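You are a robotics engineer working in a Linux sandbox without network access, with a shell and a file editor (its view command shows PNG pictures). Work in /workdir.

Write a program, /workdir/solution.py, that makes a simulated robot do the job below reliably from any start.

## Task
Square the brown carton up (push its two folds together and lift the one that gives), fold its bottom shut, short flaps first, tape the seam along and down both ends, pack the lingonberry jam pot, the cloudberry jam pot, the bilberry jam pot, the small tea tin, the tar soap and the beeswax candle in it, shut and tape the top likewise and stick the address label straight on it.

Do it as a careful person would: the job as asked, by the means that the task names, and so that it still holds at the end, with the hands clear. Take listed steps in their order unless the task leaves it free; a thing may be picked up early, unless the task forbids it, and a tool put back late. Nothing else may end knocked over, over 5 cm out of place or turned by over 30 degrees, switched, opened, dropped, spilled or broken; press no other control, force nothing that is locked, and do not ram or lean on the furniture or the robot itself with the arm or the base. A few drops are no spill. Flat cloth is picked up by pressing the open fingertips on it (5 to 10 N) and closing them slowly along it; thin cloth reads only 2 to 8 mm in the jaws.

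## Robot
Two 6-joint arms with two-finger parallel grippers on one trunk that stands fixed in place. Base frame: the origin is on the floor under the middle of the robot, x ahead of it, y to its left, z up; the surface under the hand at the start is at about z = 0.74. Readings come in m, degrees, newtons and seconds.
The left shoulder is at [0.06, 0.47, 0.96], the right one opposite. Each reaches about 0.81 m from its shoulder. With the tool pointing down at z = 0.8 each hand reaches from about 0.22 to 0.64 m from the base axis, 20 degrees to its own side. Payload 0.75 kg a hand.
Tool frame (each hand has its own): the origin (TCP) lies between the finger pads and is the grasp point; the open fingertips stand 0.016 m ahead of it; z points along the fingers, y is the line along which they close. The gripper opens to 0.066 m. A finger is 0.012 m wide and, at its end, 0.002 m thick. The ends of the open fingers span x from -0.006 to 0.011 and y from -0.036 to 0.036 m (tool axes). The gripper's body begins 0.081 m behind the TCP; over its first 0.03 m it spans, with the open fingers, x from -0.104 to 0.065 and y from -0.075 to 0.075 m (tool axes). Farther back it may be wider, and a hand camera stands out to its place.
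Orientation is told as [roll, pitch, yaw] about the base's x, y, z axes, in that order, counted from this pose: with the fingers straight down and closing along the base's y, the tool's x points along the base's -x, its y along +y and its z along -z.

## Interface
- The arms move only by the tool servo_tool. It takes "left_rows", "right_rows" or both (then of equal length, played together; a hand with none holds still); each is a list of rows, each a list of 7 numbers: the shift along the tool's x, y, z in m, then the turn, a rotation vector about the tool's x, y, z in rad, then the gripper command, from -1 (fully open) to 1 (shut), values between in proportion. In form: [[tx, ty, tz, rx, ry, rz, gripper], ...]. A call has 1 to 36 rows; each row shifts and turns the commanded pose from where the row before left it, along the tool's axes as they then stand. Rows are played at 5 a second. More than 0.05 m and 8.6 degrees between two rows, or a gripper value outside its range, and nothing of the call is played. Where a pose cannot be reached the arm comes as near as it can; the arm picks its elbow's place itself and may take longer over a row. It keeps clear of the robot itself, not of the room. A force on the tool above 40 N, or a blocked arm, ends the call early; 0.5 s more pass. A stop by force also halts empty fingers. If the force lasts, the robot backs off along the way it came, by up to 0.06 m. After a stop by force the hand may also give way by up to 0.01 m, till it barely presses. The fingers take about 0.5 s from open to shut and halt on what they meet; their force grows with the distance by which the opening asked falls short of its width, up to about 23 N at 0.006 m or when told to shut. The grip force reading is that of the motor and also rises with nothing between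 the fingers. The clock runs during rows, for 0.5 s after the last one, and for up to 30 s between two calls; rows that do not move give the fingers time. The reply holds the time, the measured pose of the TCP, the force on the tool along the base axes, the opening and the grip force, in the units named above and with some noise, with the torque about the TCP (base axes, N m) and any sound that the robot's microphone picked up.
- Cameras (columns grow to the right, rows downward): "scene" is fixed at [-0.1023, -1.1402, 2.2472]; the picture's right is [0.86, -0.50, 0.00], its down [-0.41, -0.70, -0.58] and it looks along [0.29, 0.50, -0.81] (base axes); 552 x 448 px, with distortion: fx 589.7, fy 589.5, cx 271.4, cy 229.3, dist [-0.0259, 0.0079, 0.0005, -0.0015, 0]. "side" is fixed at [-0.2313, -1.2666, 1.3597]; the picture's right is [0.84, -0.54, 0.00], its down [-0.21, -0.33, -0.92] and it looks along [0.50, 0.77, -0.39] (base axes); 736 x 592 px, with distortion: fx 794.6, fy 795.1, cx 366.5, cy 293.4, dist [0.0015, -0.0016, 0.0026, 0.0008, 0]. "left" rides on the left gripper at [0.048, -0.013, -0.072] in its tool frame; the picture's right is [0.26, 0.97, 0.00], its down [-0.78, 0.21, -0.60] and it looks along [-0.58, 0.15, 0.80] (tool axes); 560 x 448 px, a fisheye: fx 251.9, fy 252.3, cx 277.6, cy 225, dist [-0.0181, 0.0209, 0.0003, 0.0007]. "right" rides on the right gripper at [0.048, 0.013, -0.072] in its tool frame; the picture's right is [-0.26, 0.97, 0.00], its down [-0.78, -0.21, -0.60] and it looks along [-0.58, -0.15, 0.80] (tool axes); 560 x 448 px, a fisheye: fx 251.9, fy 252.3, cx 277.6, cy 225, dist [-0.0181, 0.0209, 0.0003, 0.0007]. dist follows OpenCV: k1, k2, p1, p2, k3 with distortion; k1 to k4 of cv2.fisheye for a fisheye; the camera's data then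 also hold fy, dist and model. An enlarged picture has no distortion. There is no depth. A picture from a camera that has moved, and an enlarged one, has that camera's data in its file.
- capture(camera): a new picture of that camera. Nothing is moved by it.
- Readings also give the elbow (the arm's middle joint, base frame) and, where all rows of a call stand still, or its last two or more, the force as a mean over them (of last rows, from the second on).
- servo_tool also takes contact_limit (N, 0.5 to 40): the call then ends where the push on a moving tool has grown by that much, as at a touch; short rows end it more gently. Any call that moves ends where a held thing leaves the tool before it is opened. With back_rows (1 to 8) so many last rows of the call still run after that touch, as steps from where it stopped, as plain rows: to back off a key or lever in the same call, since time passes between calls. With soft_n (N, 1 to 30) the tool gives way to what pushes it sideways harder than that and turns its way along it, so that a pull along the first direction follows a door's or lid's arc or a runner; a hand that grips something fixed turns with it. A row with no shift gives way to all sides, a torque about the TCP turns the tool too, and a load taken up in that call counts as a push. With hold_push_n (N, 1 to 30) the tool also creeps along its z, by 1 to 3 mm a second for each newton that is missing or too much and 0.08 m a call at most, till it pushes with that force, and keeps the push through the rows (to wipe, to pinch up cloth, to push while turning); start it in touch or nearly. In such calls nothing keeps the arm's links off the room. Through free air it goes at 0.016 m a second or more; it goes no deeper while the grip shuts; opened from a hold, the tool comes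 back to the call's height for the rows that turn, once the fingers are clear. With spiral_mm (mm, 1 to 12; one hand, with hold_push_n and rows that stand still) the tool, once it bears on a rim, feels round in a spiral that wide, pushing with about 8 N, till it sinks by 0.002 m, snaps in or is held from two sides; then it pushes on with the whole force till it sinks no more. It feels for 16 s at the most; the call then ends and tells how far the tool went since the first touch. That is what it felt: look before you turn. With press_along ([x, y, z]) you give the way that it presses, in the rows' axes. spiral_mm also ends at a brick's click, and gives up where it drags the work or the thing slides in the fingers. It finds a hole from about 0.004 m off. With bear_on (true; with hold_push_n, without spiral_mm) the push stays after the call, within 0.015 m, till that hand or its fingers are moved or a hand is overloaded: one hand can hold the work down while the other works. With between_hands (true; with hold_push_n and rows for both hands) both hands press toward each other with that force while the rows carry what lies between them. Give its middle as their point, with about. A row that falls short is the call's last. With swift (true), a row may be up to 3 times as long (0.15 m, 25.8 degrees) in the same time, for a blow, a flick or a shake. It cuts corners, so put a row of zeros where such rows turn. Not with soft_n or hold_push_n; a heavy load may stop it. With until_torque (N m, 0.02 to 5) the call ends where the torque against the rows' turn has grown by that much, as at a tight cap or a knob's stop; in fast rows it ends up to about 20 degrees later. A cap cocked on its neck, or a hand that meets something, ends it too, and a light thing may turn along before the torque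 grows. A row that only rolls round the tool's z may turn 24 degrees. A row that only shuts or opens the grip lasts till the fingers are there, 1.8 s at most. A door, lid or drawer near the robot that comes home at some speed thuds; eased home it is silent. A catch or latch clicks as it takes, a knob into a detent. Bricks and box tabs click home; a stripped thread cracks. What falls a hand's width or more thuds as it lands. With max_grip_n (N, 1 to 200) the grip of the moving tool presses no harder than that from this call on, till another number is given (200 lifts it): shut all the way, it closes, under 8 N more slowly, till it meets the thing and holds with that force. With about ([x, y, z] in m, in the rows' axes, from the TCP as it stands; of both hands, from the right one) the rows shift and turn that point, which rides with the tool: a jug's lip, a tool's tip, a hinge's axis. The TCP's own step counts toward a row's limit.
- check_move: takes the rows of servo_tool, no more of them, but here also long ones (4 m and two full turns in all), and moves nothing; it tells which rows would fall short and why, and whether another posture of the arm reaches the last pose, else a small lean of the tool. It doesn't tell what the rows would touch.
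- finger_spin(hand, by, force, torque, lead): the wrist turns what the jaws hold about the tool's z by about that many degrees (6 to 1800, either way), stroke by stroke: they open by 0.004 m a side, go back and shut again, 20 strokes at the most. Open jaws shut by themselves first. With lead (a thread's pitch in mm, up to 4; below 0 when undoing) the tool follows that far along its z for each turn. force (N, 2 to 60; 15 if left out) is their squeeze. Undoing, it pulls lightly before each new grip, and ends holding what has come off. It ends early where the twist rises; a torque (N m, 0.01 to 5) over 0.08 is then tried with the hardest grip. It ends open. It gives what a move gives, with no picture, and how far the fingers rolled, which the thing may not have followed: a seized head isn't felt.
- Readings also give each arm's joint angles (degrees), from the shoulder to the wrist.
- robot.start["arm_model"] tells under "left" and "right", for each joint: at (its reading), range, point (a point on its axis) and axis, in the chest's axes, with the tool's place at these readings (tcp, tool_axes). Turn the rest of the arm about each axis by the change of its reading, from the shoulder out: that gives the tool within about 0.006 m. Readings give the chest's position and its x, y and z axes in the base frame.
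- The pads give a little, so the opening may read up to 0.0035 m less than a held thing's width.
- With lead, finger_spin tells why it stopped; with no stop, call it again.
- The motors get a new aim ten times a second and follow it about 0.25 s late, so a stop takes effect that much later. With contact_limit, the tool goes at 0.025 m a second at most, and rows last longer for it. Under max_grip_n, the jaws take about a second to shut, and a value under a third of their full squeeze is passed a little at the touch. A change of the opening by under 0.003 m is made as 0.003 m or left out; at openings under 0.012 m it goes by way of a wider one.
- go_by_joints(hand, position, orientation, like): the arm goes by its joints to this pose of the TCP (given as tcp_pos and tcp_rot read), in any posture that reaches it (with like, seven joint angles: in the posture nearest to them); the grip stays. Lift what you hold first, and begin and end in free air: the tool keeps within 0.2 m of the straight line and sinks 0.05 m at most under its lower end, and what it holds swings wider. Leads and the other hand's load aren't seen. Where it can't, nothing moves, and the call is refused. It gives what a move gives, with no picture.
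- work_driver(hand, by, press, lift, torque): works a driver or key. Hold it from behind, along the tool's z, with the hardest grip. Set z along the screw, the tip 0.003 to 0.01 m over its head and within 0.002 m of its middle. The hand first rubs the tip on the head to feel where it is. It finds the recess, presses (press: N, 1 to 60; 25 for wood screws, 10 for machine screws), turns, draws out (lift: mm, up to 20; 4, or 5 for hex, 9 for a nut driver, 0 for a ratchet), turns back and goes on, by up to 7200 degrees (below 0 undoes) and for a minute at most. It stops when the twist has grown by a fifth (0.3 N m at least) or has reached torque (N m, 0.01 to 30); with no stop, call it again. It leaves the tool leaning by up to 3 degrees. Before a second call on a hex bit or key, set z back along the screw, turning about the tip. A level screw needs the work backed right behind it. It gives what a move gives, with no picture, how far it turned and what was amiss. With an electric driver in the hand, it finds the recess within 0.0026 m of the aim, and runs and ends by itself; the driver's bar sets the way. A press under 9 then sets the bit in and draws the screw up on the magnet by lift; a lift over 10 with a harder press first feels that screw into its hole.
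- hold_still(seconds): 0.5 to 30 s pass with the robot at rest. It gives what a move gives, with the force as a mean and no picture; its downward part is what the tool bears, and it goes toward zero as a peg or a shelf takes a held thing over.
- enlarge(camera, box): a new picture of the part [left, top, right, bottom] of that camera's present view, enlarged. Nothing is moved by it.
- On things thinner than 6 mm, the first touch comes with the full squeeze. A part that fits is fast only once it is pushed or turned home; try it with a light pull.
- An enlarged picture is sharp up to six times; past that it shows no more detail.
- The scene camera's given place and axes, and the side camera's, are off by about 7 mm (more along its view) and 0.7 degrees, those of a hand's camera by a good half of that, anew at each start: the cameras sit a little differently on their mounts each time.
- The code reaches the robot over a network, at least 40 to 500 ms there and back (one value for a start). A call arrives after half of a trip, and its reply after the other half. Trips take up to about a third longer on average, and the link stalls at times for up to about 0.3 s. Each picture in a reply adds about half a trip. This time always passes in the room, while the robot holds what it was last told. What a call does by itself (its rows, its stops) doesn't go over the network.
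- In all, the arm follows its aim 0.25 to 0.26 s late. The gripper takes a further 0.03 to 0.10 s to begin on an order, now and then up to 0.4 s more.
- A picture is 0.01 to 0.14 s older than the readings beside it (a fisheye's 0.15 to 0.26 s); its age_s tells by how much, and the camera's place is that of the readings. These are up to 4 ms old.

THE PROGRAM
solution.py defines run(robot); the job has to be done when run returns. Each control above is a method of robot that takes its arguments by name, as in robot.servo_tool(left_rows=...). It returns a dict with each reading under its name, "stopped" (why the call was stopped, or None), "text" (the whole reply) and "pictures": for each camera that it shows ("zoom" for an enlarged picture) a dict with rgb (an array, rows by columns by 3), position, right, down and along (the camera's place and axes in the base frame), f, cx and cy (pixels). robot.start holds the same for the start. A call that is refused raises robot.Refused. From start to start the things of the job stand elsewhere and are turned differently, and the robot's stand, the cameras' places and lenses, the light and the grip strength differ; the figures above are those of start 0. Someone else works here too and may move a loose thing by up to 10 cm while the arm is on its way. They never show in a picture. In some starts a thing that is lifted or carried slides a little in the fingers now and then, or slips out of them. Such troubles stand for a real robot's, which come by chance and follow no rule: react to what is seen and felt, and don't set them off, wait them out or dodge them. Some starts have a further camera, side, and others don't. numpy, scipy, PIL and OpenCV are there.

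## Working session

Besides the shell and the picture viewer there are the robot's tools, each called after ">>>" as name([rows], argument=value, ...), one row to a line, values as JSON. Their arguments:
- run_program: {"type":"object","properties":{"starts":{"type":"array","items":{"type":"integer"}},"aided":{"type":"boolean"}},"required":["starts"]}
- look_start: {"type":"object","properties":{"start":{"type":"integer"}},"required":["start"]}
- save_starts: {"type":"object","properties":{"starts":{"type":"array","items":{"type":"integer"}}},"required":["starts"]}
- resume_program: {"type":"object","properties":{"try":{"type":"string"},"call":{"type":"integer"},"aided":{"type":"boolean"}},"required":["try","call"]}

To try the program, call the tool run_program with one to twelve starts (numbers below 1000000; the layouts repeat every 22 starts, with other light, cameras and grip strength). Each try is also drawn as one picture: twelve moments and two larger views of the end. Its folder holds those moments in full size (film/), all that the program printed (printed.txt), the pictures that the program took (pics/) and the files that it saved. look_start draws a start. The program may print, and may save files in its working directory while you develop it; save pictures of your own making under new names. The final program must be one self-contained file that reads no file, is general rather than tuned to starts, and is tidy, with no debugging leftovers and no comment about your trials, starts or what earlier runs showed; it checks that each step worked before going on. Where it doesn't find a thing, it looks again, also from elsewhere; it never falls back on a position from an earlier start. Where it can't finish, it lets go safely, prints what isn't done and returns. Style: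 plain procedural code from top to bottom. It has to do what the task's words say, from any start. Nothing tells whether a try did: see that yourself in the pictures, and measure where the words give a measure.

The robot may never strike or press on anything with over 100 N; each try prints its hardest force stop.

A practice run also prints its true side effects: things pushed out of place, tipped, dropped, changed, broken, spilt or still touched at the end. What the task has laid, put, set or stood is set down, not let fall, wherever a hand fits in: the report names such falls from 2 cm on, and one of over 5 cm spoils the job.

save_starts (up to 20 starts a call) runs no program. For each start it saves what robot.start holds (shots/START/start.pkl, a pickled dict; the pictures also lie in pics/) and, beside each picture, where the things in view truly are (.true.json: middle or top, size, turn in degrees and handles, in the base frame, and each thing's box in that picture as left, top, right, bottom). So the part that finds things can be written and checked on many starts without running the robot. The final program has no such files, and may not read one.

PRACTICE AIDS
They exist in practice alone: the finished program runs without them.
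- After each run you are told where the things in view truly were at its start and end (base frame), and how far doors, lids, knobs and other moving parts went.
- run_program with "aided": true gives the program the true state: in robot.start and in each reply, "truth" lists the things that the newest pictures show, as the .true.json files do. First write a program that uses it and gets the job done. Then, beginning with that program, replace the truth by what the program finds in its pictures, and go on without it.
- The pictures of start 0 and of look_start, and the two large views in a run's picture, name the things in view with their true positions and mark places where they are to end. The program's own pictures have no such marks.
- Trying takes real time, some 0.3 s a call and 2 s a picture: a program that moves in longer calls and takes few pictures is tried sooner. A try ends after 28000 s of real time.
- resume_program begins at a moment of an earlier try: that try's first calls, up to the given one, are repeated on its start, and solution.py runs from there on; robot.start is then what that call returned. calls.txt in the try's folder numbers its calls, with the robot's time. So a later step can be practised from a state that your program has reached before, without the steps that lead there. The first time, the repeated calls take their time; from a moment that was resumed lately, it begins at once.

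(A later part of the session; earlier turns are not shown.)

```bash
cd /workdir && cat src/c_goods.py
```

```text
# ---------------------------------------------------------------- handling the goods

GOODS = {  # height, width in the fingers and colour
    'lingonberry jam pot': (0.063, 0.048, 'red'), 'cloudberry jam pot': (0.063, 0.048, 'orange'),
    'bilberry jam pot': (0.063, 0.048, 'purple'), 'small tea tin': (0.068, 0.05, 'green'),
    'tar soap': (0.026, 0.044, 'card'), 'beeswax candle': (0.058, 0.042, 'yellow')}
SOAP = 'tar soap'
CANS = [name for name in GOODS if name != SOAP]


def hand_outline(opening):
    """Points on the hand, in the tool's axes."""
    points = []
    for z, x0, x1, y in ((0.016, -0.005, 0.009, 0.003), (-0.005, -0.011, 0.015, 0.012), (-0.026, -0.018, 0.022, 0.021),
                         (-0.047, -0.025, 0.028, 0.029)):
        points += [(x, s * (y + opening / 2), z) for x in (x0, x1) for s in (-1, 1)]
    points += [(x, y, z) for x in (-0.035, 0.027) for y in np.linspace(-0.075, 0.075, 5) for z in (-0.068, -0.1)]
    for x, z in ((0.065, -0.066), (0.065, -0.088), (-0.064, -0.113), (-0.102, -0.096), (-0.112, -0.13)):
        points += [(x, y, z) for y in (-0.023, 0.023)]
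    points += [(x, y, z) for x, y in ((0.032, 0), (-0.032, 0), (0, 0.032), (0, -0.032)) for z in (-0.13, -0.17, -0.21)]
    return np.array(points)


HAND_OUTLINE = {OPEN: hand_outline(0.066), SHUT: hand_outline(0)}


def block(centre, az, length, width, rounding, height):
    """An upright block: half its length and width, grown by rounding."""
    return vec(centre[0], centre[1], az, length, width, rounding, TABLE + height)


def lies(name):
    return name == SOAP or name in S['toppled']


def good_block(name):
    centre, az = S['goods'][name]
    height, width, _ = GOODS[name]
    if lies(name):
        return block(centre, az, 0.033, width / 2, 0, min(height, width))
    return block(centre, 0, 0, 0, width / 2, height)


def fixtures():
    """The gun, the label on its feeder, the robot's stand and the leaning sheet."""
    (gun, gun_az), (label, label_az), (sheet, sheet_az) = S['gun'], S['label'], S['sheet']
    blocks = [block(gun + 0.033 * heading(gun_az), 0, 0, 0, 0.056, 0.058), block(gun, gun_az, 0.155, 0.04, 0, 0.05),
              block(label + 0.026 * heading(label_az), label_az, 0.06, 0.06, 0, 0.076),
              block(label, label_az, 0.057, 0.038, 0, 0.076), block(vec(-0.13, 0), 0, 0.3, 0.7, 0, 0.093)]
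    return blocks + [block(sheet + (0.2 + 0.5 * h) * heading(sheet_az), sheet_az, 0.2, 0.22, 0, h + 0.04)
                     for h in np.arange(0, 0.3, 0.04)]


def obstacles(but=None):
    """All that stands on the table; the carton comes last."""
    blocks = fixtures() + [good_block(name) for name in S['goods'] if name != but]
    if 'box' in S:
        return blocks + [block(*S['box'], LONG + 0.005, SHORT + 0.005, 0, S['crease'] + FLAP)]
    (O, az), angle = S['carton'], math.radians(S['wall angle'])
    return blocks + [block(O + 0.075 * math.cos(angle) * heading(az), az, 0.107 + 0.075 * abs(math.cos(angle)), 0.123, 0, 0.009 + 0.15 * math.sin(angle))]


def clearance(points, blocks):
    """How far each point is from the nearest block."""
    B = np.array(blocks)
    d = points[:, None, :2] - B[:, :2]
    cos, sin = np.cos(np.radians(B[:, 2])), np.sin(np.radians(B[:, 2]))
    u, v = np.abs(d[..., 0] * cos + d[..., 1] * sin) - B[:, 3], np.abs(d[..., 1] * cos - d[..., 0] * sin) - B[:, 4]
    flat = np.hypot(np.maximum(u, 0), np.maximum(v, 0)) + np.minimum(np.maximum(u, v), 0) - B[:, 5]
    return np.maximum(flat, points[:, None, 2] - B[:, 6]).min(axis=1)


def room_for(pose, blocks):
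    return clearance(HAND_OUTLINE[SHUT if SHUT in pose[2:] else OPEN] @ pose[1].T + pose[0], blocks).min()


def grasps(hand, name, centre, az, tilt, hold, slack=0):
    """The ways to grip a good at a place and at the height hold, best first. On one that lies, the jaws may be askew by slack."""
    blocks, found = obstacles(but=name), []
    turns = [(a, 0) for a in range(-180, 180, 15)]
    if lies(name) and az is not None:
        turns = [(az + half + askew, askew) for half in (0, 180) for askew in range(-slack, slack + 1, 8)]
    for a, askew in turns:
        pose = (centre + hold * Z, pointing(a, 90 - tilt))
        easy = min(max(ease(reach, q) for q in qs) for reach, qs in (postures(hand, *raised(pose, h)) for h in (0, 0.07)))
        room = room_for(pose, blocks) if easy > 2 else 0
        if room > 0.007:
            found.append((min(room, 0.035) + 0.0005 * (min(easy, 25) - abs(askew)), pose))
    return sorted(found, key=lambda g: -g[0])


def carry_path(name, first, last):
    """The lowest clear way from one grasp to another."""
    blocks = obstacles(but=name)
    for height in (0.04, 0.07, 0.125, 0.23):
        path = [raised(first, height), *between(raised(first, height), raised(last, height), 24)]
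        feet = np.array([p * vec(1, 1, 0) + (TABLE + height - 0.005) * Z for p, R in path[1:-1]])
        if clearance(feet, blocks).min() > 0.045 and min(room_for(pose, blocks) for pose in path[3:-3]) > 0.02:
            break
    return [first, path[0], path[12], path[-1], last]


def plan_shift(name, spots, usable=lambda centre, az: True):
    """A hand and a path that take a good to the first of the spots that will do."""
    centre, az = S['goods'][name]
    hold = 0.023 if name == SOAP else 0.031 if lies(name) else GOODS[name][0] - 0.012
    holds = {tilt: hold - tilt / 9000 for tilt in (0, 15, 30, 45, 60)}
    picks = {(h, t): grasps(h, name, centre, az, t, holds[t], 24 if name == SOAP else 8)[:4] for t in holds for h in HANDS}
    for spot in spots:
        plans = []
        for (hand, tilt), options in picks.items():
            puts = grasps(hand, name, spot, None, tilt, holds[tilt]) if options else []
            plans += [(min(a[0], b[0]) + 0.2 * max(a[0], b[0]) - 0.0003 * tilt - 0.001 * steps_for(a[1], b[1], 1, 20), hand, a[1], b[1])
                      for a in options for b in puts]
        for _, hand, first, last in sorted(plans, key=lambda plan: -plan[0])[:25]:
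            if usable(spot, azimuth(last[1][:, 1]) - 90):
                path = carry_path(name, first, last)
                if best_posture(hand, [hover(first), *path, hover(last)])[0] > 1:
                    return hand, path
    return None


def hover(grasp, distance=0.17):
    """The pose from which the hand comes down to a grasp."""
    p, R = grasp[:2]
    return p + distance * unit(Z - R[:, 2]), R, OPEN


def park(hand):
    """Take a hand out of the other one's way."""
    pose = (SHOULDER[hand] + vec(0.3, -0.15 if hand == 'left' else 0.0, 0.1), STRAIGHT_DOWN, OPEN)
    if np.linalg.norm(tool(hand)[0] - pose[0]) > 0.03:
        travel(hand, pose)


def holding(hand, name):
    return 0.02 < gap(hand) < GOODS[name][1] + 0.007


def back_off(hand, name):
    """Open the hand, draw it back from a good and see where that stands."""
    pose = S['aim'][hand]
    set_grip(hand, OPEN, rest=3)
    go(hand, hover(pose, 0.09))
    seen = find_good(hand, name)
    go(hand, hover(pose))
    if not seen:
        find_goods()


def pick_up(hand, name, path):
    """Look at a good from close by and grip it. Gives the pose in which it is held, if it is."""
    park('left' if hand == 'right' else 'right')
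    (before, before_az), (p, R) = S['goods'][name], path[0]
    travel(hand, hover(path[0]), *path)
    go(hand, hover(path[0], 0.09))
    if not find_good(hand, name):
        go(hand, hover(path[0]))
        find_goods()
        return None
    centre, az = S['goods'][name]
    pose = (p + centre - before, turn(Z, wrap(az - before_az, 180) * lies(name)) @ R)
    go(hand, hover(pose, 0.04))
    trim(hand)
    if go(hand, pose, speed=0.08) and tool(hand)[0][2] < pose[0][2] + 0.009:
        set_grip(hand, SHUT, rest=5)
        if holding(hand, name):
            return pose
    back_off(hand, name)
    return None


def carry(hand, name, grasp, path):
    """Carry a gripped good along a path. Tells whether it got there; if not, it is on the table again."""
    S['bias'][hand][2] += 0.012  # a rising hand falls well short
    if go(hand, path[0], speed=0.1) and holding(hand, name):
        trim(hand, gain=0.4)
        if go(hand, *path[1:], speed=0.14) and holding(hand, name):
            return True
    if holding(hand, name):
        shift(hand, 0.03 * Z)
        go(hand, raised(grasp, tool(hand)[0][2] - grasp[0][2]), raised(grasp, 0.02), speed=0.1)
        trim(hand)
        go(hand, grasp, speed=0.05)
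    else:
        go(hand, (*raised(grasp, max(0.03, tool(hand)[0][2] - grasp[0][2])), OPEN), rest=10)
        reset_aim(hand, grasp, S['told'][hand])
    back_off(hand, name)
    return False


def shift_good(name, plan):
    """Try to set a good down at another spot on the table."""
    hand, path = plan
    grasp, put = pick_up(hand, name, path), path[-1]
    if grasp and carry(hand, name, grasp, [*path[1:-1], raised(put, 0.02)]):
        trim(hand)
        go(hand, put, speed=0.05)
        S['goods'][name] = (put[0] * vec(1, 1, 0) + TABLE * Z, azimuth(put[1][:, 1]) - 90)
        back_off(hand, name)


def free_spots(name, keep_out=()):
    """The places on the table where a good could stand with room for the fingers."""
    spots = S['table']
    spots = spots[clearance(spots, obstacles(but=name)) > 0.052]
    return spots[clearance(spots, keep_out) > 0.028] if len(keep_out) else spots


def work_area():
    """What the hands and the carton sweep over till the box is packed."""
    (O, az), (P, pop_az), (W, box_az) = S['carton'], S['pop place'], S['box place']
    start, goal, askew = O + 0.075 * heading(az), P + 0.075 * heading(pop_az), wrap(az - pop_az)
    margin = np.interp(abs(askew), [7, 30], [0.01, 0.04])
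    zones = [block(start + s * (goal - start), az, 0.19, 0.13, 0, 1) for s in np.linspace(0.2, 1, 5)]
    zones += [block(goal, pop_az + s * askew, 0.18, 0.123, margin, 1) for s in np.linspace(0, 1, 6)]
    return zones + [block(P + 0.055 * heading(pop_az), pop_az, 0.325, 0.1, 0, 1),
                    block(P - 0.2 * heading(pop_az + 90), pop_az, 0.1, 0.2, 0, 1),
                    block(W - 0.05 * heading(box_az + 90), box_az, 0.095, 0.34, 0, 1),
                    block(W - 0.07 * heading(box_az + 90), box_az, LONG + 0.05, SHORT + 0.12, 0, 1)]


def clear_work_area():
    for _ in range(14):
        zones = work_area()
        blocking = [name for name, (centre, _) in S['goods'].items() if clearance(centre[None], zones)[0] < 0.018]
        if not blocking:
            return
        for name in sorted(blocking, key=lambda n: -S['goods'][n][0][1]):
            spots = free_spots(name, zones + [block(*obstacles()[-1][:2][None], S['carton'][1], 0.182, 0.123, 0.07, 1)])
            room = np.minimum(clearance(spots, obstacles(but=name)), 0.08)
            out_of_reach = np.linalg.norm((spots - SHOULDER['right'])[:, :2], axis=1) > 0.58
            order = np.argsort(0.4 * np.linalg.norm(spots - S['goods'][name][0], axis=1) - 4 * room + 0.3 * out_of_reach)
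            plan = plan_shift(name, spots[np.r_[order[:9:3], order[20::70]]])
            if plan:
                shift_good(name, plan)
                break
        else:
            break
    raise GiveUp('the goods could not be moved out of the way')


# ---------------------------------------------------------------- packing

SLOTS = dict(zip(GOODS, ((1, -1), (-1, -1), (1, 1), (-1, 1), (0, 1), (0, -1))))  # along and across the box


def plan_packing(name, centre, az):
    """The right hand's path that takes a good into its slot. The hand rolls to reach into the corners."""
    c, box_az = S['box']
    e, f = axes_of(box_az)
    along, across = SLOTS[name]
    tilt, hold = (28, 0.03) if lies(name) else (12, GOODS[name][0] - 0.003)  # the lean lifts the hand's camera over the flaps
    level = pointing(box_az + 90 * across, 90 - tilt)
    R = turn(f, -20 * along) @ level
    slot = c + 0.048 * along * e + 0.034 * across * f + (0.022 + 0.94 * hold if along else 0.013 + hold) * Z
    entry = slot * vec(1, 1, 0) - 0.008 * across * f - 0.008 * along * e + (TABLE + LOW + FLAP + 0.025 + hold) * Z
    for _, first in grasps('right', name, centre, az, tilt, hold)[:8]:
        top = hover(first, (entry[2] - first[0][2]) * 0.98)[:2]
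        a0 = azimuth(first[1][:, 1]) - 90
        for swing in sorted(wrap(box_az + 90 * across - a0) + vec(0, -360, 360), key=abs)[:2]:
            way = [(top[0] + s * (entry - top[0]), pointing(a0 + s * swing, 90 - tilt)) for s in (0.25, 0.5, 0.75, 1)]
            path = [first, raised(first, 0.03), top, *way, (entry, R), (entry * vec(1, 1, 0) + (slot[2] + 0.03) * Z, R), (slot, R)]
            if best_posture('right', path)[0] > 1:
                return path
    return None


def pack_good(name, path):
    grasp = pick_up('right', name, path)
    if grasp and carry('right', name, grasp, [raised(grasp, 0.03), *path[2:-2]]):
        trim('right', free=Z)
        go('right', path[-2], speed=0.1)
        trim('right')
        go('right', path[-1], speed=0.05)
        set_grip('right', grip_for(GOODS[name][1] + 0.01), rest=3)
        peek(LOW)
        go('right', path[-2], raised(path[-3], 0.02), speed=0.1)
        del S['goods'][name]
        find_box(['right'])


def pack():
    bring_box(*S['packing place'])
    for name in GOODS:
        for _ in range(7):
            if name not in S['goods']:
                break
            path = plan_packing(name, *S['goods'][name])
            if path:
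                pack_good(name, path)
                continue
            spots = free_spots(name, [block(*S['box'], LONG + 0.05, SHORT + 0.08, 0, 1)])
            spots = spots[np.argsort(np.linalg.norm(spots[:, :2] - vec(0.36, -0.01), axis=1))[:360:9]]
            plan = plan_shift(name, spots, lambda centre, az: plan_packing(name, centre, az) is not None)
            if plan:
                shift_good(name, plan)
        if name in S['goods']:
            raise GiveUp(f'the {name} is not packed')


def choose_places():
    """Where the carton is popped open and where the box stands: in both arms' reach and clear of what must stay."""
    edge, gun_y = S['table'][:, 0].min() - 0.035, S['gun'][0][1]
    fixed, y = fixtures(), max(-0.18, gun_y + 0.4)
    far_edge = np.array([(0.123, s, TABLE) for s in np.arange(-0.27, 0.23, 0.02)])
    for x in np.arange(np.clip(S['carton'][0][0], edge + 0.12, 0.42), 0.305, -0.005):
        if clearance(far_edge + vec(x, y, 0), fixed).min() > 0.025:
            break
    S['pop place'] = (vec(x, y, TABLE), -87.0)
    for x in np.arange(max(0.37, edge + 0.112), edge + 0.11, -0.01):
        if clearance(vec(x + 0.14, -0.125, TABLE)[None], fixed)[0] > 0.05:
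            break
    S['box place'] = (vec(x, -0.115, TABLE), -5.0)
    S['packing place'] = (vec(max(0.37, x), -0.25, TABLE), -2.0)
```

```bash
cd /workdir && cat src/d_carton.py
```

```text
# ---------------------------------------------------------------- squaring the carton up

LONG, SHORT, FLAP = 0.107, 0.0765, 0.075  # half length, half width, a flap's depth
GYRATION = 0.115  # the flat carton's mean radius, for its friction on the table
HIGH, LOW = 0.172, 0.099  # the upper creases over the table: standing on open flaps, standing on its bottom


def tip_at(point, R, grip=OPEN):
    return point - 0.016 * R[:, 2], R, grip


def tip(hand):
    p, R = tool(hand)
    return p + 0.016 * R[:, 2]


def lift_off(hand, by=0.1):
    shift(hand, by * Z)


def feel(hand, pose, direction, first, last):
    """Step from a pose along a direction till the hand lags. Tells how far to aim for a bare touch."""
    lags = []
    for distance in np.arange(first, last, 0.004):
        if not go(hand, (pose[0] + distance * direction, *pose[1:]), speed=0.05):
            return (tool(hand)[0] - pose[0]) @ direction
        lags.append((S['aim'][hand][0] - tool(hand)[0]) @ direction)
        if lags[-1] > lags[0] + 0.004:
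            break
    return distance - lags[-1] + lags[0]


def touch_down(hand, pose):
    """Lower the fingertips till something stops them. Tells how far above the pose that is."""
    go(hand, raised(pose, 0.027))
    trim(hand)
    return -feel(hand, pose, -Z, -0.012, 0.017)


def edge_pushes():
    """Straight pushes with both open fingertips on an edge of the flat carton: their start, way and end, and the
    shift and turn that they give it, all in the carton's own axes."""
    for side, (depth, half) in zip((0, 90, 180, 270), 2 * [(0.187, 0.123), (0.128, 0.182)]):
        for offset in np.linspace(0.06 - half, half - 0.06, 5):
            for skew in (-20, -10, 0, 10, 20):
                way, across = axes_of(side + 180 + skew)
                start = depth * heading(side) + offset * heading(side + 90) - (0.016 + 0.0007 * abs(skew)) * way
                middle, az = 0 * Z, 0.0
                for length in np.arange(0.02, 0.29, 0.005):
                    for point in (start + length * way + 0.036 * s * across for s in (-1, 1)):
                        out, along = axes_of(side + az)
                        into, arm = max(0, depth - (point - middle) @ out), (point - middle) @ along
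                        middle = middle - out * into * GYRATION ** 2 / (GYRATION ** 2 + arm ** 2)
                        az += math.degrees(into * arm / (GYRATION ** 2 + arm ** 2))
                    if abs((start + length * way - middle) @ along) > half - 0.04:
                        break
                    yield start, side + 180 + skew, start + length * way, middle, az


def flat_outline(middle, az):
    ring = [(s, t) for s in np.linspace(-1, 1, 13) for t in np.linspace(-1, 1, 9) if max(abs(s), abs(t)) == 1]
    return middle + np.array(ring) * (0.182, 0.123) @ np.array(axes_of(az))


def misplacement(middle, az):
    P, pop_az = S['pop place']
    d = middle - 0.075 * heading(az) - P
    return math.sqrt(2.5 * d[0] ** 2 + d[1] ** 2 + (0.0035 * wrap(az - pop_az)) ** 2)


def best_push():
    """The hand's path for the push that brings the flat carton nearest to where it is popped open."""
    O, az = S['carton']
    middle, T, blocks = O + 0.075 * heading(az), turn(Z, az), obstacles()[:-1]
    least = min(0.012, clearance(flat_outline(middle, az), blocks).min() - 0.002)
    rated = [(misplacement(middle + T @ by, az + swing) + 0.05 * np.linalg.norm(end - start), start, way, end, by, swing)
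             for start, way, end, by, swing in edge_pushes()]
    for cost, start, way, end, by, swing in sorted(rated, key=lambda push: push[0]):
        if cost > misplacement(middle, az):
            return None
        if min(clearance(flat_outline(middle + s * T @ by, az + s * swing), blocks).min() for s in (0.5, 1)) < least:
            continue
        for pitch, flip in ((90, 0), (90, 180), (75, 0), (75, 180), (62, 0), (62, 180)):
            R = pointing(az + way + flip, pitch)
            path = [tip_at(middle + T @ point, R) for point in (start + 0.1 * Z, start, end)]
            swept = path + between(path[1], path[2], 6)
            if min(room_for(pose, blocks) for pose in swept) > 0.012 and best_posture('right', path)[0] > 1:
                return path, (middle + T @ by - 0.075 * heading(az + swing), az + swing)
    return None


def place_carton():
    """Push the flat carton to where both hands reach its folds."""
    for _ in range(10):
        find_carton()
        O, az = S['carton']
        miss = misplacement(O + 0.075 * heading(az), az)
        push = best_push() if miss > 0.024 else None
        if push is None:
            break
        (above, first, last), S['carton'] = push
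        travel('right', above, first, last)
        level = touch_down('right', first) + 0.004
        level = level if level > -0.007 else 0.005  # beyond the table's edge there is nothing to feel
        go('right', raised(first, level + 0.015), raised(first, level), speed=0.08)
        for _ in range(2):
            if go('right', raised(last, level), speed=0.07):
                trim('right')
        go('right', (last[0] + 0.015 * unit(first[0] - last[0]) + 0.02 * Z, last[1]), raised(last, 0.12))
    if miss > 0.05:
        raise GiveUp('the carton could not be brought within reach')


def pop_open(height):
    """Push the two folds together and lift the right one till the carton gives.

    It gives only where the fingertips' corners meet the folds near their creases."""
    O, az = S['carton']
    ex, R = heading(az), pointing(az + 180, 77)
    stop, start = tip_at(O - 0.122 * ex, pointing(az, 55, 90), SHUT), tip_at(O + 0.277 * ex, R, 0.5)
    travel('left', raised(stop, 0.1), stop, tip_at(O - 0.13 * ex, pointing(az, 44)))
    go('left', raised(stop, touch_down('left', stop) - 0.007))
    travel('right', raised(start, 0.1), start, *[fold_pose(O, az, angle, 0) for angle in (20, 90, 135)])
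    level = touch_down('right', start) + height
    go('right', raised(start, level + 0.02), raised(start, level), speed=0.05)

    def toward(length, rise):
        foot = O + ((tip('left') - O) @ ex) * ex + ((tip('left') - O) @ heading(az + 90) * 0.5) * heading(az + 90)
        return tip_at(foot + level * Z + length * sloping(ex, rise), R, 0.5)

    def span():
        return np.linalg.norm(tip('right') - tip('left'))

    go('right', toward(0.337, 0), speed=0.05)
    flat = span()
    for length, rise in ((0.337, 11), (0.327, 12), (0.318, 12), (0.31, 12)) if flat > 0.352 else ():
        if not go('right', toward(length, rise), speed=0.05, rest=3):
            break
        if span() < flat - 0.004:
            go('right', toward(0.312, 17), speed=0.04, rest=8)
            break
    S['carton'], S['wall angle'] = (O + ((tip('left') - O) @ ex + 0.108) * ex, az), 11
    go('right', toward(0.35, 9), toward(0.39, 6), speed=0.05)
    shift('left', 0.03 * Z - 0.02 * ex, 0.09 * Z - 0.04 * ex)
    lift_off('right')


def fold_pose(O, az, angle, squeeze):
    """The right fingers' sides on the free fold, with the side walls at an angle to the table."""
    ex = heading(az)
    R = pointing(az + 180, 90 + np.interp(angle, [12, 50, 70, 90, 125, 150], [-13, 4, 15, 38, 38, 25]))
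    touch = vec(-0.009, 0, 0) - np.interp(angle, [55, 85], [0.02, 0]) * vec(0.32, 0, 1)
    return O + 0.106 * ex + 0.005 * Z + (0.15 - squeeze) * sloping(ex, angle) - R @ touch, R, OPEN


def fold_over():
    """Fold the walls well past square, so that they spring back to it."""
    O, az = S['carton']
    ex = heading(az)
    stop = tip_at(O - 0.116 * ex, pointing(az, 44))
    travel('left', raised(stop, 0.08), stop)
    go('left', raised(stop, touch_down('left', stop) - 0.006))
    first = max(17, S['wall angle'] + 3)
    start = fold_pose(O, az, first, 0)
    travel('right', (start[0] + 0.04 * ex + 0.08 * Z, *start[1:]), *[fold_pose(O, az, angle, 0) for angle in (first, 90, 135)])
    go('right', (start[0] + 0.03 * ex + 0.01 * Z, *start[1:]))
    trim('right')
    feel('right', start, -ex, -0.012, 0.04)
    O = O + ((tool('right')[0] - start[0]) @ ex - 0.002) * ex
    stop = tip('left')
    for angle in [a for a in (24, 32, 42, 52, 62, 72, 82) if a > first + 3]:
        trim('right', gain=0.7)
        O, stop = O + ((tip('left') - stop) @ ex) * ex, tip('left')
        go('right', fold_pose(O, az, angle - 4, 0), fold_pose(O, az, angle, 0), speed=0.06)
    S['carton'], S['wall angle'], S['bias']['right'] = (O, az), 90, S['bias']['right'] * 0.3
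    go('right', fold_pose(O, az, 90, 0.01), fold_pose(O, az, 94, 0.016), speed=0.06)
    shift('left', 0.05 * Z - 0.03 * ex, 0.13 * Z - 0.09 * ex, 0.18 * Z - 0.16 * ex)
    S['bias']['right'] = np.zeros(6)
    go('right', *[fold_pose(O, az, a, 0.014) for a in range(95, 121, 5)],
       *[fold_pose(O, az, a, 0.01) for a in (125, 130, 135, 138)], speed=0.06, rest=25)
    peek_carton()
    go('right', *[fold_pose(O, az, a, 0.002) for a in range(135, 80, -10)], speed=0.07, rest=0)
    shift('right', 0.02 * (Z + ex), 0.08 * (Z + ex))


def square_up():
    """Pop the carton open and fold it over till its walls rest about square."""
    for height in (0.007, 0.004, 0.009, 0.002, 0.006, 0.011):
        place_carton()
        pop_open(height)
        find_tube()
        if S['wall angle'] > 7:
            break
        park('left')
    else:
        raise GiveUp('the carton does not give')
    for _ in range(3):
        fold_over()
        find_tube()
        if S['wall angle'] > 72:
            return
    raise GiveUp('the carton does not stay square')


def lift_tube(c, box_az):
    """Pinch the upper wall of the lying tube through its bottom end and stand the tube bottom up."""
    O, az = S['carton']
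    ex, ey = axes_of(az)
    pinch = (O + 0.153 * sloping(ex, S['wall angle']) + 0.007 * Z - 0.052 * ey, pointing(az + 90, 13, 90))
    before = (pinch[0] - 0.105 * ey + 0.006 * Z, pointing(az + 90, 15, 90), OPEN)
    put = (c - SHORT * heading(box_az + 90) + (HIGH + 0.003) * Z, pointing(box_az))
    carry = [raised(pinch, 0.11), (put[0] + vec(0.05, -0.05, 0.1), pointing(az + 90, 90, 90)), raised(put, 0.04)]
    travel('right', raised(before, 0.08), before, pinch, *carry, put)
    go('right', before)
    trim('right')
    go('right', pinch, speed=0.08)
    go('right', (*raised(pinch, 0.012), SHUT), speed=0.02, rest=3)
    held = go('right', *carry, speed=0.1, rate=30)
    if held:
        trim('right', free=Z)
        go('right', raised(put, -0.004), speed=0.04)
    set_grip('right', -0.2)
    lift_off('right', 0.14)
    S['box'], S['crease'] = (c, box_az), HIGH


def stand_up():
    for _ in range(3):
        lift_tube(*S['box place'])
        try:
            return find_box(**ALL_OPEN)
        except GiveUp:
            del S['box']
            find_tube()
    raise GiveUp('the carton does not stand')


# ---------------------------------------------------------------- shutting the flaps

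LOWER_TIP, UPPER_TIP, UNDER_TIP = vec(0.002, 0.036, 0.016), vec(0.002, -0.035, 0.016), vec(-0.004, 0, 0.016)


def on_flap(crease, inward, angle, r):
    """The point r from the crease on the outside of a flap that is folded in by angle."""
    return crease + r * sloping(inward, 90 - angle) + 0.002 * np.sin(np.radians(angle)) * sloping(inward, 180 - angle)


def far_flap_pose(crease, inward, angle, lift):
    """The lower finger draws the far short flap toward the robot."""
    R = pointing(azimuth(-inward), np.interp(angle, [60, 105], [36, 64]), 90)
    point = on_flap(crease, inward, angle, np.interp(angle, [25, 55], [FLAP, 0.058]))
    return point - np.interp(angle, [15, 50], [0.018, 0]) * sloping(inward, 13) + lift * Z - R @ LOWER_TIP, R, OPEN


def near_flap_pose(crease, inward, angle, lift):
    """The lower finger's back lies on the near short flap's edge."""
    pitch = np.interp(angle, [45, 75, 100], [13, 30, 42])
    R = turn(inward, np.interp(angle, [30, 70], [0, 16])) @ pointing(azimuth(inward), pitch, 90)
    over = 0.032 * sloping(inward, 22 - pitch)
    return on_flap(crease, inward, angle, FLAP) + over + lift * Z - R @ LOWER_TIP, R, OPEN


def short_flaps_pose(height, along, up, pitch):
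    """The lower finger's back keeps the near short flap down while the upper fingertip presses the far one."""
    c, az = S['box']
    e, f = axes_of(az)
    R = turn(e, 16) @ pointing(az, pitch, 90)
    return c + along * e + 0.005 * f + (height - 0.004 + up) * Z - R @ UPPER_TIP, R, OPEN


def long_flap_pose(crease, inward, angle, lift, over, yaw=0):
    """The shut fingers lie on a long flap's edge and reach over it."""
    d, pitch = turn(Z, yaw) @ inward, np.interp(angle, [55, 90], [5, 26])
    R = pointing(azimuth(d), pitch, 180)
    over = over / (d @ inward) * sloping(d, 18 - pitch)
    return on_flap(crease, inward, angle, FLAP) + over + lift * Z - R @ UNDER_TIP, R, SHUT


def lid_pose(height, along, over, lift):
    """The left fingertips press the shut flaps, over beyond the seam."""
    c, az = S['box']
    R = pointing(az - 80, np.interp(lift, [0, 0.04], [25, 21]), 180)
    return c + along * heading(az) + over * heading(az - 80) + (height + lift) * Z - R @ UNDER_TIP, R, SHUT


def hold_lid(height, along, over):
    go('left', lid_pose(height, along, over, -0.008), speed=0.05, rest=0)
    press_down('left', 16, 0 * Z, rest=7, bear_on=True)


def move_hold(height, along, over):
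    let_up('left')
    go('left', lid_pose(height, along, over, 0.04), lid_pose(height, along, over, 0.012))
    hold_lid(height, along, over)


def splay_long_flaps(height):
    """Bend the long flaps a little outward, so that the short ones pass between them."""
    c, az = S['box']
    R = pointing(az + 90)
    for side in (1, -1):
        out = side * heading(az + 90)
        path = [tip_at(c + across * out + (height + up) * Z, R, SHUT) for across, up in (
            (0.03, 0.14), (0.03, 0.055), (SHORT + 0.012, 0.055), (0.03, 0.055), (0.03, 0.14))]
        if side > 0:
            travel('right', *path)
        go('right', path[1])
        trim('right')
        go('right', path[2], speed=0.05, rest=5)
        go('right', path[3], rest=0)
    go('right', path[4])


def short_crease(height, end):
    c, az = S['box']
    e, f = axes_of(az)
    return c + end * LONG * e + 0.012 * f + (height - 0.004) * Z, -end * e


def crease_short_flap(height, end):
    """Fold a short flap right in, so that it springs back only half way."""
    steps = [(0, 0.06), (0, 0.015)] + [(a, np.interp(a, [30, 60], [-0.013, -0.007])) for a in range(0, 101, 10)]
    steps += [(80, 0.005), (60, 0.02), (55, 0.12)]
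    path = [(far_flap_pose if end > 0 else near_flap_pose)(*short_crease(height, end), *step) for step in steps]
    travel('right', *path)
    go('right', path[1])
    go('right', *path[2:-3], speed=0.04)
    go('right', *path[-3:], speed=0.08)


def left_flap_path(height):
    """The left fingers fold their long flap by its edge and let it spring back."""
    c, az = S['box']
    e, f = axes_of(az)
    steps = [(0, 0.06), (0, 0.02)] + [(a, -0.009) for a in (2, 12, 22, 33, 45, 55, 65, 75, 83)] + [(72, 0.02), (58, 0.04), (45, 0.055)]
    return [long_flap_pose(c + SHORT * f + 0.078 * e + height * Z, -f, a, lift, np.interp(a, [2, 22, 33], [0.02, 0.027, 0.025]),
                           np.interp(a, [45, 90], [4, 10])) for a, lift in steps]


def press_left_flap(height):
    """The left fingertips press their flap flat, short of the seam."""
    c, az = S['box']
    e, f = axes_of(az)
    crease, R = c + SHORT * f + 0.072 * e + height * Z, pointing(az - 80, 32, 180)
    path = [(on_flap(crease, -f, a, 0.045) + lift * Z - R @ UNDER_TIP, R, SHUT)
            for a, lift in ((44, 0.07), (44, 0.022), (44, 0), (52, -0.003), (61, -0.005), (70, -0.007), (80, -0.009), (90, -0.012))]
    go('left', *path[:2], speed=0.1)
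    trim('left')
    go('left', *path[2:], speed=0.05)


def begin_left_flap(height):
    """The right hand holds both short flaps down till the left long flap leans over them.

    The left fingers press on that flap's edge all the while, which also keeps the box from sliding."""
    f, long_path = heading(S['box'][1] + 90), left_flap_path(height)
    travel('left', (long_path[0][0] + 0.08 * f, *long_path[0][1:]), *long_path)
    path = [short_flaps_pose(height, *step) for step in (
        (0.036, 0.17, 30), (0.036, 0.12, 30), (0.052, 0.078, 32), (0.062, 0.05, 35), (0.064, 0.03, 42),
        (0.065, 0.012, 50), (0.062, -0.004, 56), (0.058, -0.016, 58))]
    away = [(path[-1][0] + up * Z - aside * f, *path[-1][1:]) for up, aside in ((0.07, 0.008), (0.15, 0.03), (0.22, 0.15))]
    travel('right', *path, *away)
    move(left=long_path[:2], right=path[1:2], speed=0.1)
    trim('left')
    trim('right')
    go('left', long_path[2], speed=0.04)
    go('right', *path[2:], speed=0.04)
    peek(height)
    go('left', *long_path[3:6], speed=0.03, rest=3)
    peek(height)
    go('right', away[0], speed=0.06, rest=0)
    go('right', *away[1:], rest=0)


def fold_long_flaps(height):
    """Fold the left flap the rest of the way, then the right one, and hand both over to the left fingertips."""
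    path = left_flap_path(height)
    go('left', *path[6:11], speed=0.05, rest=3)
    go('left', *path[11:], speed=0.08)
    find_box(['right'], 0.04, left=45)
    press_left_flap(height)
    peek(height)
    c, az = S['box']
    e, f = axes_of(az)
    steps = [(0, 0.06), (0, 0.015)] + [(a, -0.007) for a in range(0, 81, 10)] + [(88, -0.002)]
    path = [long_flap_pose(c - SHORT * f + 0.012 * e + height * Z, f, a, lift, 0.025) for a, lift in steps]
    travel('right', (path[0][0] - 0.04 * f, *path[0][1:]), *path)
    go('right', *path[:2])
    trim('right')
    go('right', *path[2:], speed=0.04)
    press_down('right', 7, 0 * Z, rest=6)
    peek(height)
    go('left', *[lid_pose(height, *step) for step in ((0.072, -0.035, 0.045), (-0.065, -0.04, 0.045), (-0.065, 0.02, 0.035), (-0.065, 0.02, 0.015))])
    hold_lid(height, -0.065, 0.02)
    let_up('right')
    shift('right', 0.06 * Z - 0.1 * f)


def shut_flaps():
    """Fold the short flaps, then the long ones. The left hand is left holding them down."""
    height = S['crease']
    for _ in range(4):
        bring_box(*S['box place'])
        for name, end in 2 * (('far', 1), ('near', -1)):
            if S['flaps'][name] < 40:
                crease_short_flap(height, end)
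                find_box(['right'], **{name: 55})
        begin_left_flap(height)
        find_box(['right'], 0.04, far=85, near=85, left=35)
        if S['flaps']['left'] > 21 and min(S['flaps']['far'], S['flaps']['near']) > 66:
            fold_long_flaps(height)
            find_box(['right'], 0.04, **ALL_SHUT)
            if min(S['flaps'].values()) > 75:
                return
        let_up('left', 0.1)
        shift('left', 0.04 * Z + 0.08 * heading(S['box'][1] + 90))
        find_box(far=55, near=55, left=0, right=0)
    raise GiveUp('the flaps could not be shut')
```

```bash
cd /workdir && cat src/e_tape.py src/f_flip.py src/g_label.py
```

```text
# ---------------------------------------------------------------- taping

GUN_GRIP, GUN_ROLLER = vec(-0.054, -0.0175, -0.008), vec(0.1485, -0.0505, 0.006)  # in the gun's axes, from its middle
GUN_HEIGHT = 0.029
GUN_IN_HAND = pointing(0, 49, 180)  # the gun swivels in the fingers till its handle rests on the gripper


def gun_grasp(pitch, twist=0):
    middle, az = S['gun']
    return middle + GUN_HEIGHT * Z + turn(Z, az) @ GUN_GRIP, pointing(az + twist, pitch, 180)


def easiest_gun_path(pitch, extra=()):
    """The way down to the gun's handle, turned as little as the wrist allows."""
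    paths = [[raised(gun_grasp(pitch, t), h) for h in (0.16, 0.08, 0)] for t in (0, -2, 2, -4, 4, -6, 6, -8, 8)]
    return max(paths, key=lambda path: min(best_posture('right', path)[0], 1))


def take_gun():
    path = easiest_gun_path(85)
    travel('right', (*path[0], OPEN), *path[1:])
    find_gun()
    path = easiest_gun_path(85)
    go('right', raised(path[2], 0.05))
    trim('right')
    go('right', path[2], speed=0.08)
    set_grip('right', SHUT, rest=5)
    go('right', raised(path[2], 0.1), speed=0.05, rest=0)
    go('right', raised(path[2], 0.24), speed=0.1)


def swing_gun(pose):
    """Carry the gun to a pose by turning the wrist's joints evenly, which keeps the gun hanging."""
    start, q0 = S['aim']['right'], joints('right')
    q1 = min(postures('right', *pose[:2])[1], key=lambda q: abs(q[4] - q0[4]))
    w0, w1 = (p - WRIST_TO_TCP * R[:, 2] for p, R, *_ in (start, pose))
    ways = []
    for s in np.linspace(0.1, 1, 10):
        w, q = w0 + s * (w1 - w0), q0 + s * (q1 - q0)
        R = pose_of('right', np.r_[postures('right', w - WRIST_TO_TCP * Z, STRAIGHT_DOWN)[1][0][:3], q[3:]])[1]
        ways.append((w + WRIST_TO_TCP * R[:, 2], R))
    return go('right', *ways[:-1], pose, speed=0.15, rate=32)


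def put_gun_back():
    path = easiest_gun_path(75)
    swing_gun(raised(path[2], 0.22))
    go('right', path[1], speed=0.08)
    trim('right', free=Z)
    go('right', raised(path[2], 0.01), speed=0.05)
    set_grip('right', OPEN)
    lift_off('right', 0.15)


def roller_pose(along, across, up, lean):
    """The hand's pose that has the roller's middle at a place over the seam, with the gun leaning back by lean."""
    c, az = S['box']
    e, f = axes_of(az)
    x, y = sloping(e, lean - 90), sloping(e, lean)
    G = np.c_[x, y, np.cross(x, y)]
    roller = c + along * e + across * f + (S['crease'] + 0.002 + up) * Z
    return roller + G @ (GUN_GRIP - GUN_ROLLER), G @ GUN_IN_HAND


def roller_place():
    """Where the readings put the roller: along the seam, left of it and over the lid."""
    (p, R), (c, az) = tool('right'), S['box']
    return (p + R @ GUN_IN_HAND.T @ (GUN_ROLLER - GUN_GRIP) - c - (S['crease'] + 0.002) * Z) @ turn(Z, az)


def settle_gun(pose, times=2, speed=0.05):
    for _ in range(times):
        if go('right', pose, speed=speed, rate=20):
            trim('right')


def ripped():
    """How often tape was heard to come off the roll since the last asking."""
    count, S['heard'] = S['heard'].count('rip'), ''
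    return count


def press_on_wall(side, left, up, lean, steps):
    """Push the roller against an end wall, left of the seam, and draw it to the right till the tape takes.

    The gun gives in the fingers, so the push goes on for some steps after the hand has begun to lag."""
    e, lags, touched = heading(S['box'][1]), [], 0
    settle_gun(roller_pose(side * (LONG + 0.036), left, up, lean))
    peek_roller()
    ripped()
    for along in side * np.arange(LONG + 0.024, LONG - 0.05, -0.005):
        stopped = not go('right', roller_pose(along, left, up, lean), speed=0.03)
        if ripped():
            return True
        lags.append(side * (tool('right')[0] - S['aim']['right'][0]) @ e)
        touched += bool(touched or lags[-1] > min(lags) + 0.0035)
        if stopped or touched > steps or (not touched and side * along < LONG - 0.022):
            break
        trim('right', free=e, gain=0.6)
    peek_roller()
    for across in np.arange(left - 0.007, left - 0.07, -0.007) if touched and not stopped else ():
        stopped = not go('right', roller_pose(along, across, up, lean), speed=0.03)
        if ripped():
            return True
        if stopped:
            break
    peek_roller()
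    go('right', roller_pose(side * (LONG + 0.036), roller_place()[1], up, lean), speed=0.05)
    return False


def tape_wall(side, left, up, lean):
    for farther, higher, steps in ((0, 0, 3), (0.016, 0.007, 5), (0.016, -0.007, 5), (0.03, 0, 7)):
        taken = press_on_wall(side, left + farther, up + higher * (1 if side > 0 else -1.8), lean, steps)
        peek_roller()
        log('wall', side, taken, lean, farther)
        if taken:
            return True
    return False


def find_seam(push):
    """Press the roller on the lid, left of the seam, and draw it to the right till the tape takes; then centre it."""
    f = heading(S['box'][1] + 90)
    press_down('right', push, 0 * Z, rest=10)
    peek_roller()
    for step in range(9):
        if ripped():
            log('   top found', step, (roller_place() * 1000).round())
            press_down('right', push, -(0.009 if step else 0.005) * f)
            return True
        press_down('right', push, -0.005 * f)
    return False


def roll_along(to, push):
    """Roll over the lid with a steady push. Where the tape does not take, go back and try a little aside."""
    e, f = axes_of(S['box'][1])
    press_down('right', push, 0 * Z, rest=6)
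    (taken, _, level), asides = roller_place(), [-0.011, 0.022, -0.032, 0.042, -0.021]
    while roller_place()[0] > to and roller_place()[2] > level - 0.009:
        press_down('right', push, -0.012 * e, speed=0.04)
        trim('right', free=e, gain=0.4)
        along, count = roller_place()[0], ripped()
        log('   top at', (roller_place() * 1000).round(), count)
        if count:
            taken = along
        elif along < taken - 0.03 and taken > -0.07:
            peek_roller()
            if not asides:
                return False
            press_down('right', push, (taken - along + 0.005) * e + asides.pop(0) * f, speed=0.04)
    return True


def cut_tape():
    """Tip the gun forward on the near wall till its blade cuts."""
    wall, across, up = roller_place()
    for lean, off in ((45, 0.007), (32, 0.007), (24, 0.009), (16, 0.008)):
        go('right', roller_pose(wall - off, across, up - 0.012, lean), speed=0.04, rate=20)
        if 'snap' in S['heard']:
            break
    log('cut', lean, 'snap' in S['heard'])
    go('right', roller_pose(wall - 0.04, across, -0.03, 25), roller_pose(wall - 0.04, across, 0.07, 15), speed=0.06, rate=20)


def tape_seam():
    take_gun()
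    swing_gun(roller_pose(0.06, -0.2, 0.08, 10))
    lean = next(a for a in range(8, 60) if postures('right', *roller_pose(LONG + 0.02, 0, -0.02, a))[0] < 0.563)
    go('right', roller_pose(LONG + 0.02, -0.04, 0.07, lean + 8))
    settle_gun(roller_pose(LONG + 0.036, 0.004, 0.04, lean + 6), times=1, speed=0.1)
    tape_wall(1, 0.004, -0.019, lean)
    wall, across, _ = roller_place()
    log('wall at', wall - LONG, across)
    go('right', roller_pose(wall + 0.012, across, 0, 15), roller_pose(wall + 0.006, across, 0.034, 12), speed=0.04, rate=15)
    settle_gun(roller_pose(wall - 0.017, across + 0.004, 0.03, 10), times=1)
    find_seam(4)
    peek_roller()
    roll_along(0.02, 4)
    peek_roller()
    move_hold(S['crease'], -0.04, -0.052)
    roll_along(-LONG - 0.025, 3)
    peek_roller()
    along, across, _ = roller_place()
    let_up('right', 0.045)
    move_hold(S['crease'], -0.015, 0.005)
    go('right', roller_pose(along - 0.01, across, 0.04, 10), speed=0.05)
    settle_gun(roller_pose(-LONG - 0.036, across + 0.022, 0.03, 61), times=1)
    tape_wall(-1, across + 0.022, -0.016, 61)
    cut_tape()
    let_up('left', 0.08)
    shift('left', 0.05 * Z + 0.1 * heading(S['box'][1] + 90))
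    go('right', roller_pose(-0.05, -0.2, 0.07, 10))
    put_gun_back()
    peek(S['crease'])
# ---------------------------------------------------------------- turning the box over

def turn_over():
    """Squeeze the long walls between the fingertips of both hands and roll them by half a turn."""
    c, az = S['box']
    az, aside = np.clip(az, -8, 6), np.clip(c[1] - S['gun'][0][1] - 0.42, -0.03, 0.08)
    f = heading(az + 90)

    def pose(hand, out, shifted, angle):
        side = 1 if hand == 'left' else -1
        R = turn(f, angle) @ pointing(az - 90 * side, 6 * np.cos(np.radians(angle)), 180)
        point = c + 0.117 * Z + shifted + side * (SHORT + 0.002 + out) * f
        return point - R @ vec(0.002, 0, 0.016), R, SHUT if hand == 'left' else OPEN

    def both(steps, trimmed=True, **options):
        done = move(*[[pose(h, outs[i], *rest) for outs, *rest in steps] for i, h in enumerate(HANDS)], **options)
        for hand in HANDS if done and trimmed else ():
            trim(hand, free=f if min(steps[-1][0]) < 0 else None, gain=0.8)
        return done

    squeeze, level, up = (-0.002, -0.022), 0 * Z, 0.1 * Z - aside * f
    down = up - 0.147 * Z
    for hand in HANDS:
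        travel(hand, pose(hand, 0.05, 0.1 * Z, 0), pose(hand, 0, level, 0), *[pose(hand, 0, up, a) for a in (0, 90, 180, 205)])
    both([((0.02, 0.03), 0.03 * Z, 0), ((0.015, 0.02), level, 0)])
    both([((0.015, -0.008), level, 0)], trimmed=False, speed=0.03)
    both([(squeeze, level, 0)], speed=0.03)
    done = both([(squeeze, 0.1 * Z, 0)], speed=0.06) and both([(squeeze, up, 0)], speed=0.06)
    for angles in ((15, 30, 45), (60, 75, 90), (105, 120, 135), (150, 165, 180), (195, 205, 190, 180)):
        done = done and both([(squeeze, up, a) for a in angles], rate=30)
        peek(0.15)
    done = done and both([(squeeze, down + 0.03 * Z, 180)], speed=0.06)
    done = done and both([(squeeze, down, 180)], trimmed=False, speed=0.04)
    for hand in HANDS:
        S['bias'][hand] = S['bias'][hand] * 0.5
    for out in (0.025 * f, 0.035 * f + 0.03 * Z, 0.02 * f + 0.14 * Z):
        move(*[[(S['aim'][h][0] + side * (out @ f) * f + out[2] * Z, S['aim'][h][1])] for h, side in zip(HANDS, (1, -1))],
             speed=0.08, rest=0)
    S['box'], S['crease'] = (c - aside * f, az), LOW
    find_box(**ALL_OPEN)


def slide_box(c, az):
    """Pinch the open box's right wall from above and slide the box to a place."""
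    def pinch(centre, box_az):
        return centre - SHORT * heading(box_az + 90) + (S['crease'] + 0.003) * Z, pointing(box_az), OPEN

    first, last = pinch(*S['box']), pinch(c, az)
    travel('right', raised(first, 0.13), first, last)
    go('right', raised(first, 0.1))
    trim('right')
    go('right', first, speed=0.08)
    set_grip('right', SHUT)
    go('right', last[:2], speed=0.06, rate=20)
    trim('right', free=Z, gain=0.6)
    go('right', last[:2])
    set_grip('right', -0.2)
    lift_off('right', 0.13)
    S['box'] = (c, az)


def bring_box(c, az):
    """Slide the open box till it is seen at a place."""
    for slack in (1, 1.4, 1.8, 2.5):
        if np.linalg.norm(S['box'][0] - c) < 0.015 * slack and abs(S['box'][1] - az) < 4 * slack:
            return
        park('left')
        slide_box(c, az)
        find_box()
    raise GiveUp('the box could not be slid into place')
# ---------------------------------------------------------------- labelling

LABEL_END, LABEL_HEIGHT, LABEL_HOLD = 0.057, 0.075, 0.016  # half its length, its height on the feeder, how deep it is pinched


def label_pose(point, az, hold, opening):
    """The fingertips at a point, one above the other, for a label that runs toward az."""
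    pitch, swivel, roll = hold
    R = pointing(az, pitch, roll) @ turn(Y, swivel)
    return point - R @ vec(0.002, 0, 0.016), R, grip_for(opening)


def peeling_path(hold):
    middle, az = S['label']
    steps = ((-0.04, 0.1, 0.04), (-0.02, 0.0, 0.04), (LABEL_HOLD, 0.0, 0.04), (-0.005, 0.025, 0), (-0.04, 0.07, 0), (-0.06, 0.15, 0))
    return [label_pose(middle + (along - LABEL_END) * heading(az) + (LABEL_HEIGHT + up) * Z, az, hold, opening) for along, up, opening in steps]


def laying_path(hold, askew=0):
    """The label's free end touches the lid first; the fingers then come down on an arc about it."""
    c, az = S['box'][0], S['box'][1] - askew
    steps = ((-0.02, 0.13), (-0.02, 0.075), (-0.028, 0.048), (-0.036, 0.028), (LABEL_HOLD - LABEL_END, 0.012))
    return [label_pose(c + along * heading(az) + (LOW + up) * Z, az, hold, 0) for along, up in steps]


def plan_label():
    """The hand and its hold that can both peel the label off its feeder and lay it on the box."""
    blocks, rated = obstacles(), []
    for hand in HANDS:
        for hold in ((pitch, swivel, roll) for pitch in (30, 38) for swivel in (0, 20, -20, 35, -35) for roll in (90, -90)):
            peel, lay = peeling_path(hold), laying_path(hold)
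            room = min([room_for(pose, blocks[4:]) for pose in peel] + [room_for(pose, blocks[:-1]) for pose in lay])
            easy = best_posture(hand, peel + lay)[0] if room > 0.012 else 0
            if easy > 2:
                rated.append((min(room, 0.025) + 0.001 * min(easy, 12) - 0.0002 * (hold[0] + abs(hold[1])), hand, hold))
    return max(rated)[1:] if rated else None


def push_box_aside():
    """Push the shut box to the right, away from the label's feeder."""
    c, az = S['box']
    R = pointing(-90, 35)
    first, last = c + (SHORT + 0.03) * Y + 0.06 * Z, vec(c[0], -0.27 + SHORT, TABLE + 0.06)
    path = [tip_at(point, R) for point in (first + 0.11 * Z, first, last, last + 0.03 * Y, last + 0.05 * Y + 0.13 * Z)]
    park('right')
    travel('left', *path)
    go('left', path[1])
    trim('left')
    go('left', path[2], speed=0.06)
    go('left', *path[3:])
    S['box'] = (vec(c[0], -0.27, TABLE), 0.0)


def press_label():
    """Dab the label down with both fingertips, from end to end."""
    c, az = S['box']
    plans = [(hand, [tip_at(c + along * heading(az) + (LOW + 0.02) * Z, pointing(az + way, pitch), grip_for(0.04))
                     for along in (0.042, 0.014, -0.014, -0.042)])
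             for hand in HANDS for way, pitch in ((0, 90), (180, 90), (0, 75))]
    hand, dabs = max(plans, key=lambda plan: min(best_posture(*plan)[0], 15))
    park('left' if hand == 'right' else 'right')
    travel(hand, raised(dabs[0], 0.08), *dabs)
    for dab in dabs:
        go(hand, dab, speed=0.1)
        trim(hand)
        go(hand, raised(dab, -0.02 - 0.008), speed=0.04, rest=3)
        go(hand, raised(dab, 0.015), speed=0.1, rest=0)
    peek_label()
    lift_off(hand)


def stick_label():
    if plan_label() is None:
        push_box_aside()
        find_box(LOW, 'taped')
    plan = plan_label()
    if plan is None:
        raise GiveUp('the label is out of reach')
    hand, hold = plan
    log('label plan', plan)
    park('left' if hand == 'right' else 'right')
    peel, lay = peeling_path(hold), laying_path(hold)
    travel(hand, *peel, *lay)
    go(hand, peel[1])
    trim(hand)
    find_label(hand)
    peel = peeling_path(hold)
    go(hand, peel[1], peel[2], speed=0.04)
    set_grip(hand, SHUT, rest=5)
    go(hand, *peel[3:], speed=0.05)
    go(hand, *lay[:2], speed=0.1)
    trim(hand)
    askew = 0
    for _ in range(3):
        more = label_askew(hand)
        if abs(more) < 1:
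            break
        askew += more
        lay = laying_path(hold, askew)
        go(hand, lay[1], speed=0.05)
        trim(hand)
    go(hand, *lay[2:], speed=0.03)
    press_down(hand, 3, 0 * Z, rest=7)
    peek_label()
    p, R = S['aim'][hand]
    e = heading(S['box'][1])
    go(hand, (p + 0.006 * Z, R, grip_for(0.012)), rest=4)
    shift(hand, 0.004 * Z - 0.045 * e, speed=0.03)
    peek_label()
    lift_off(hand)
    press_label()
```

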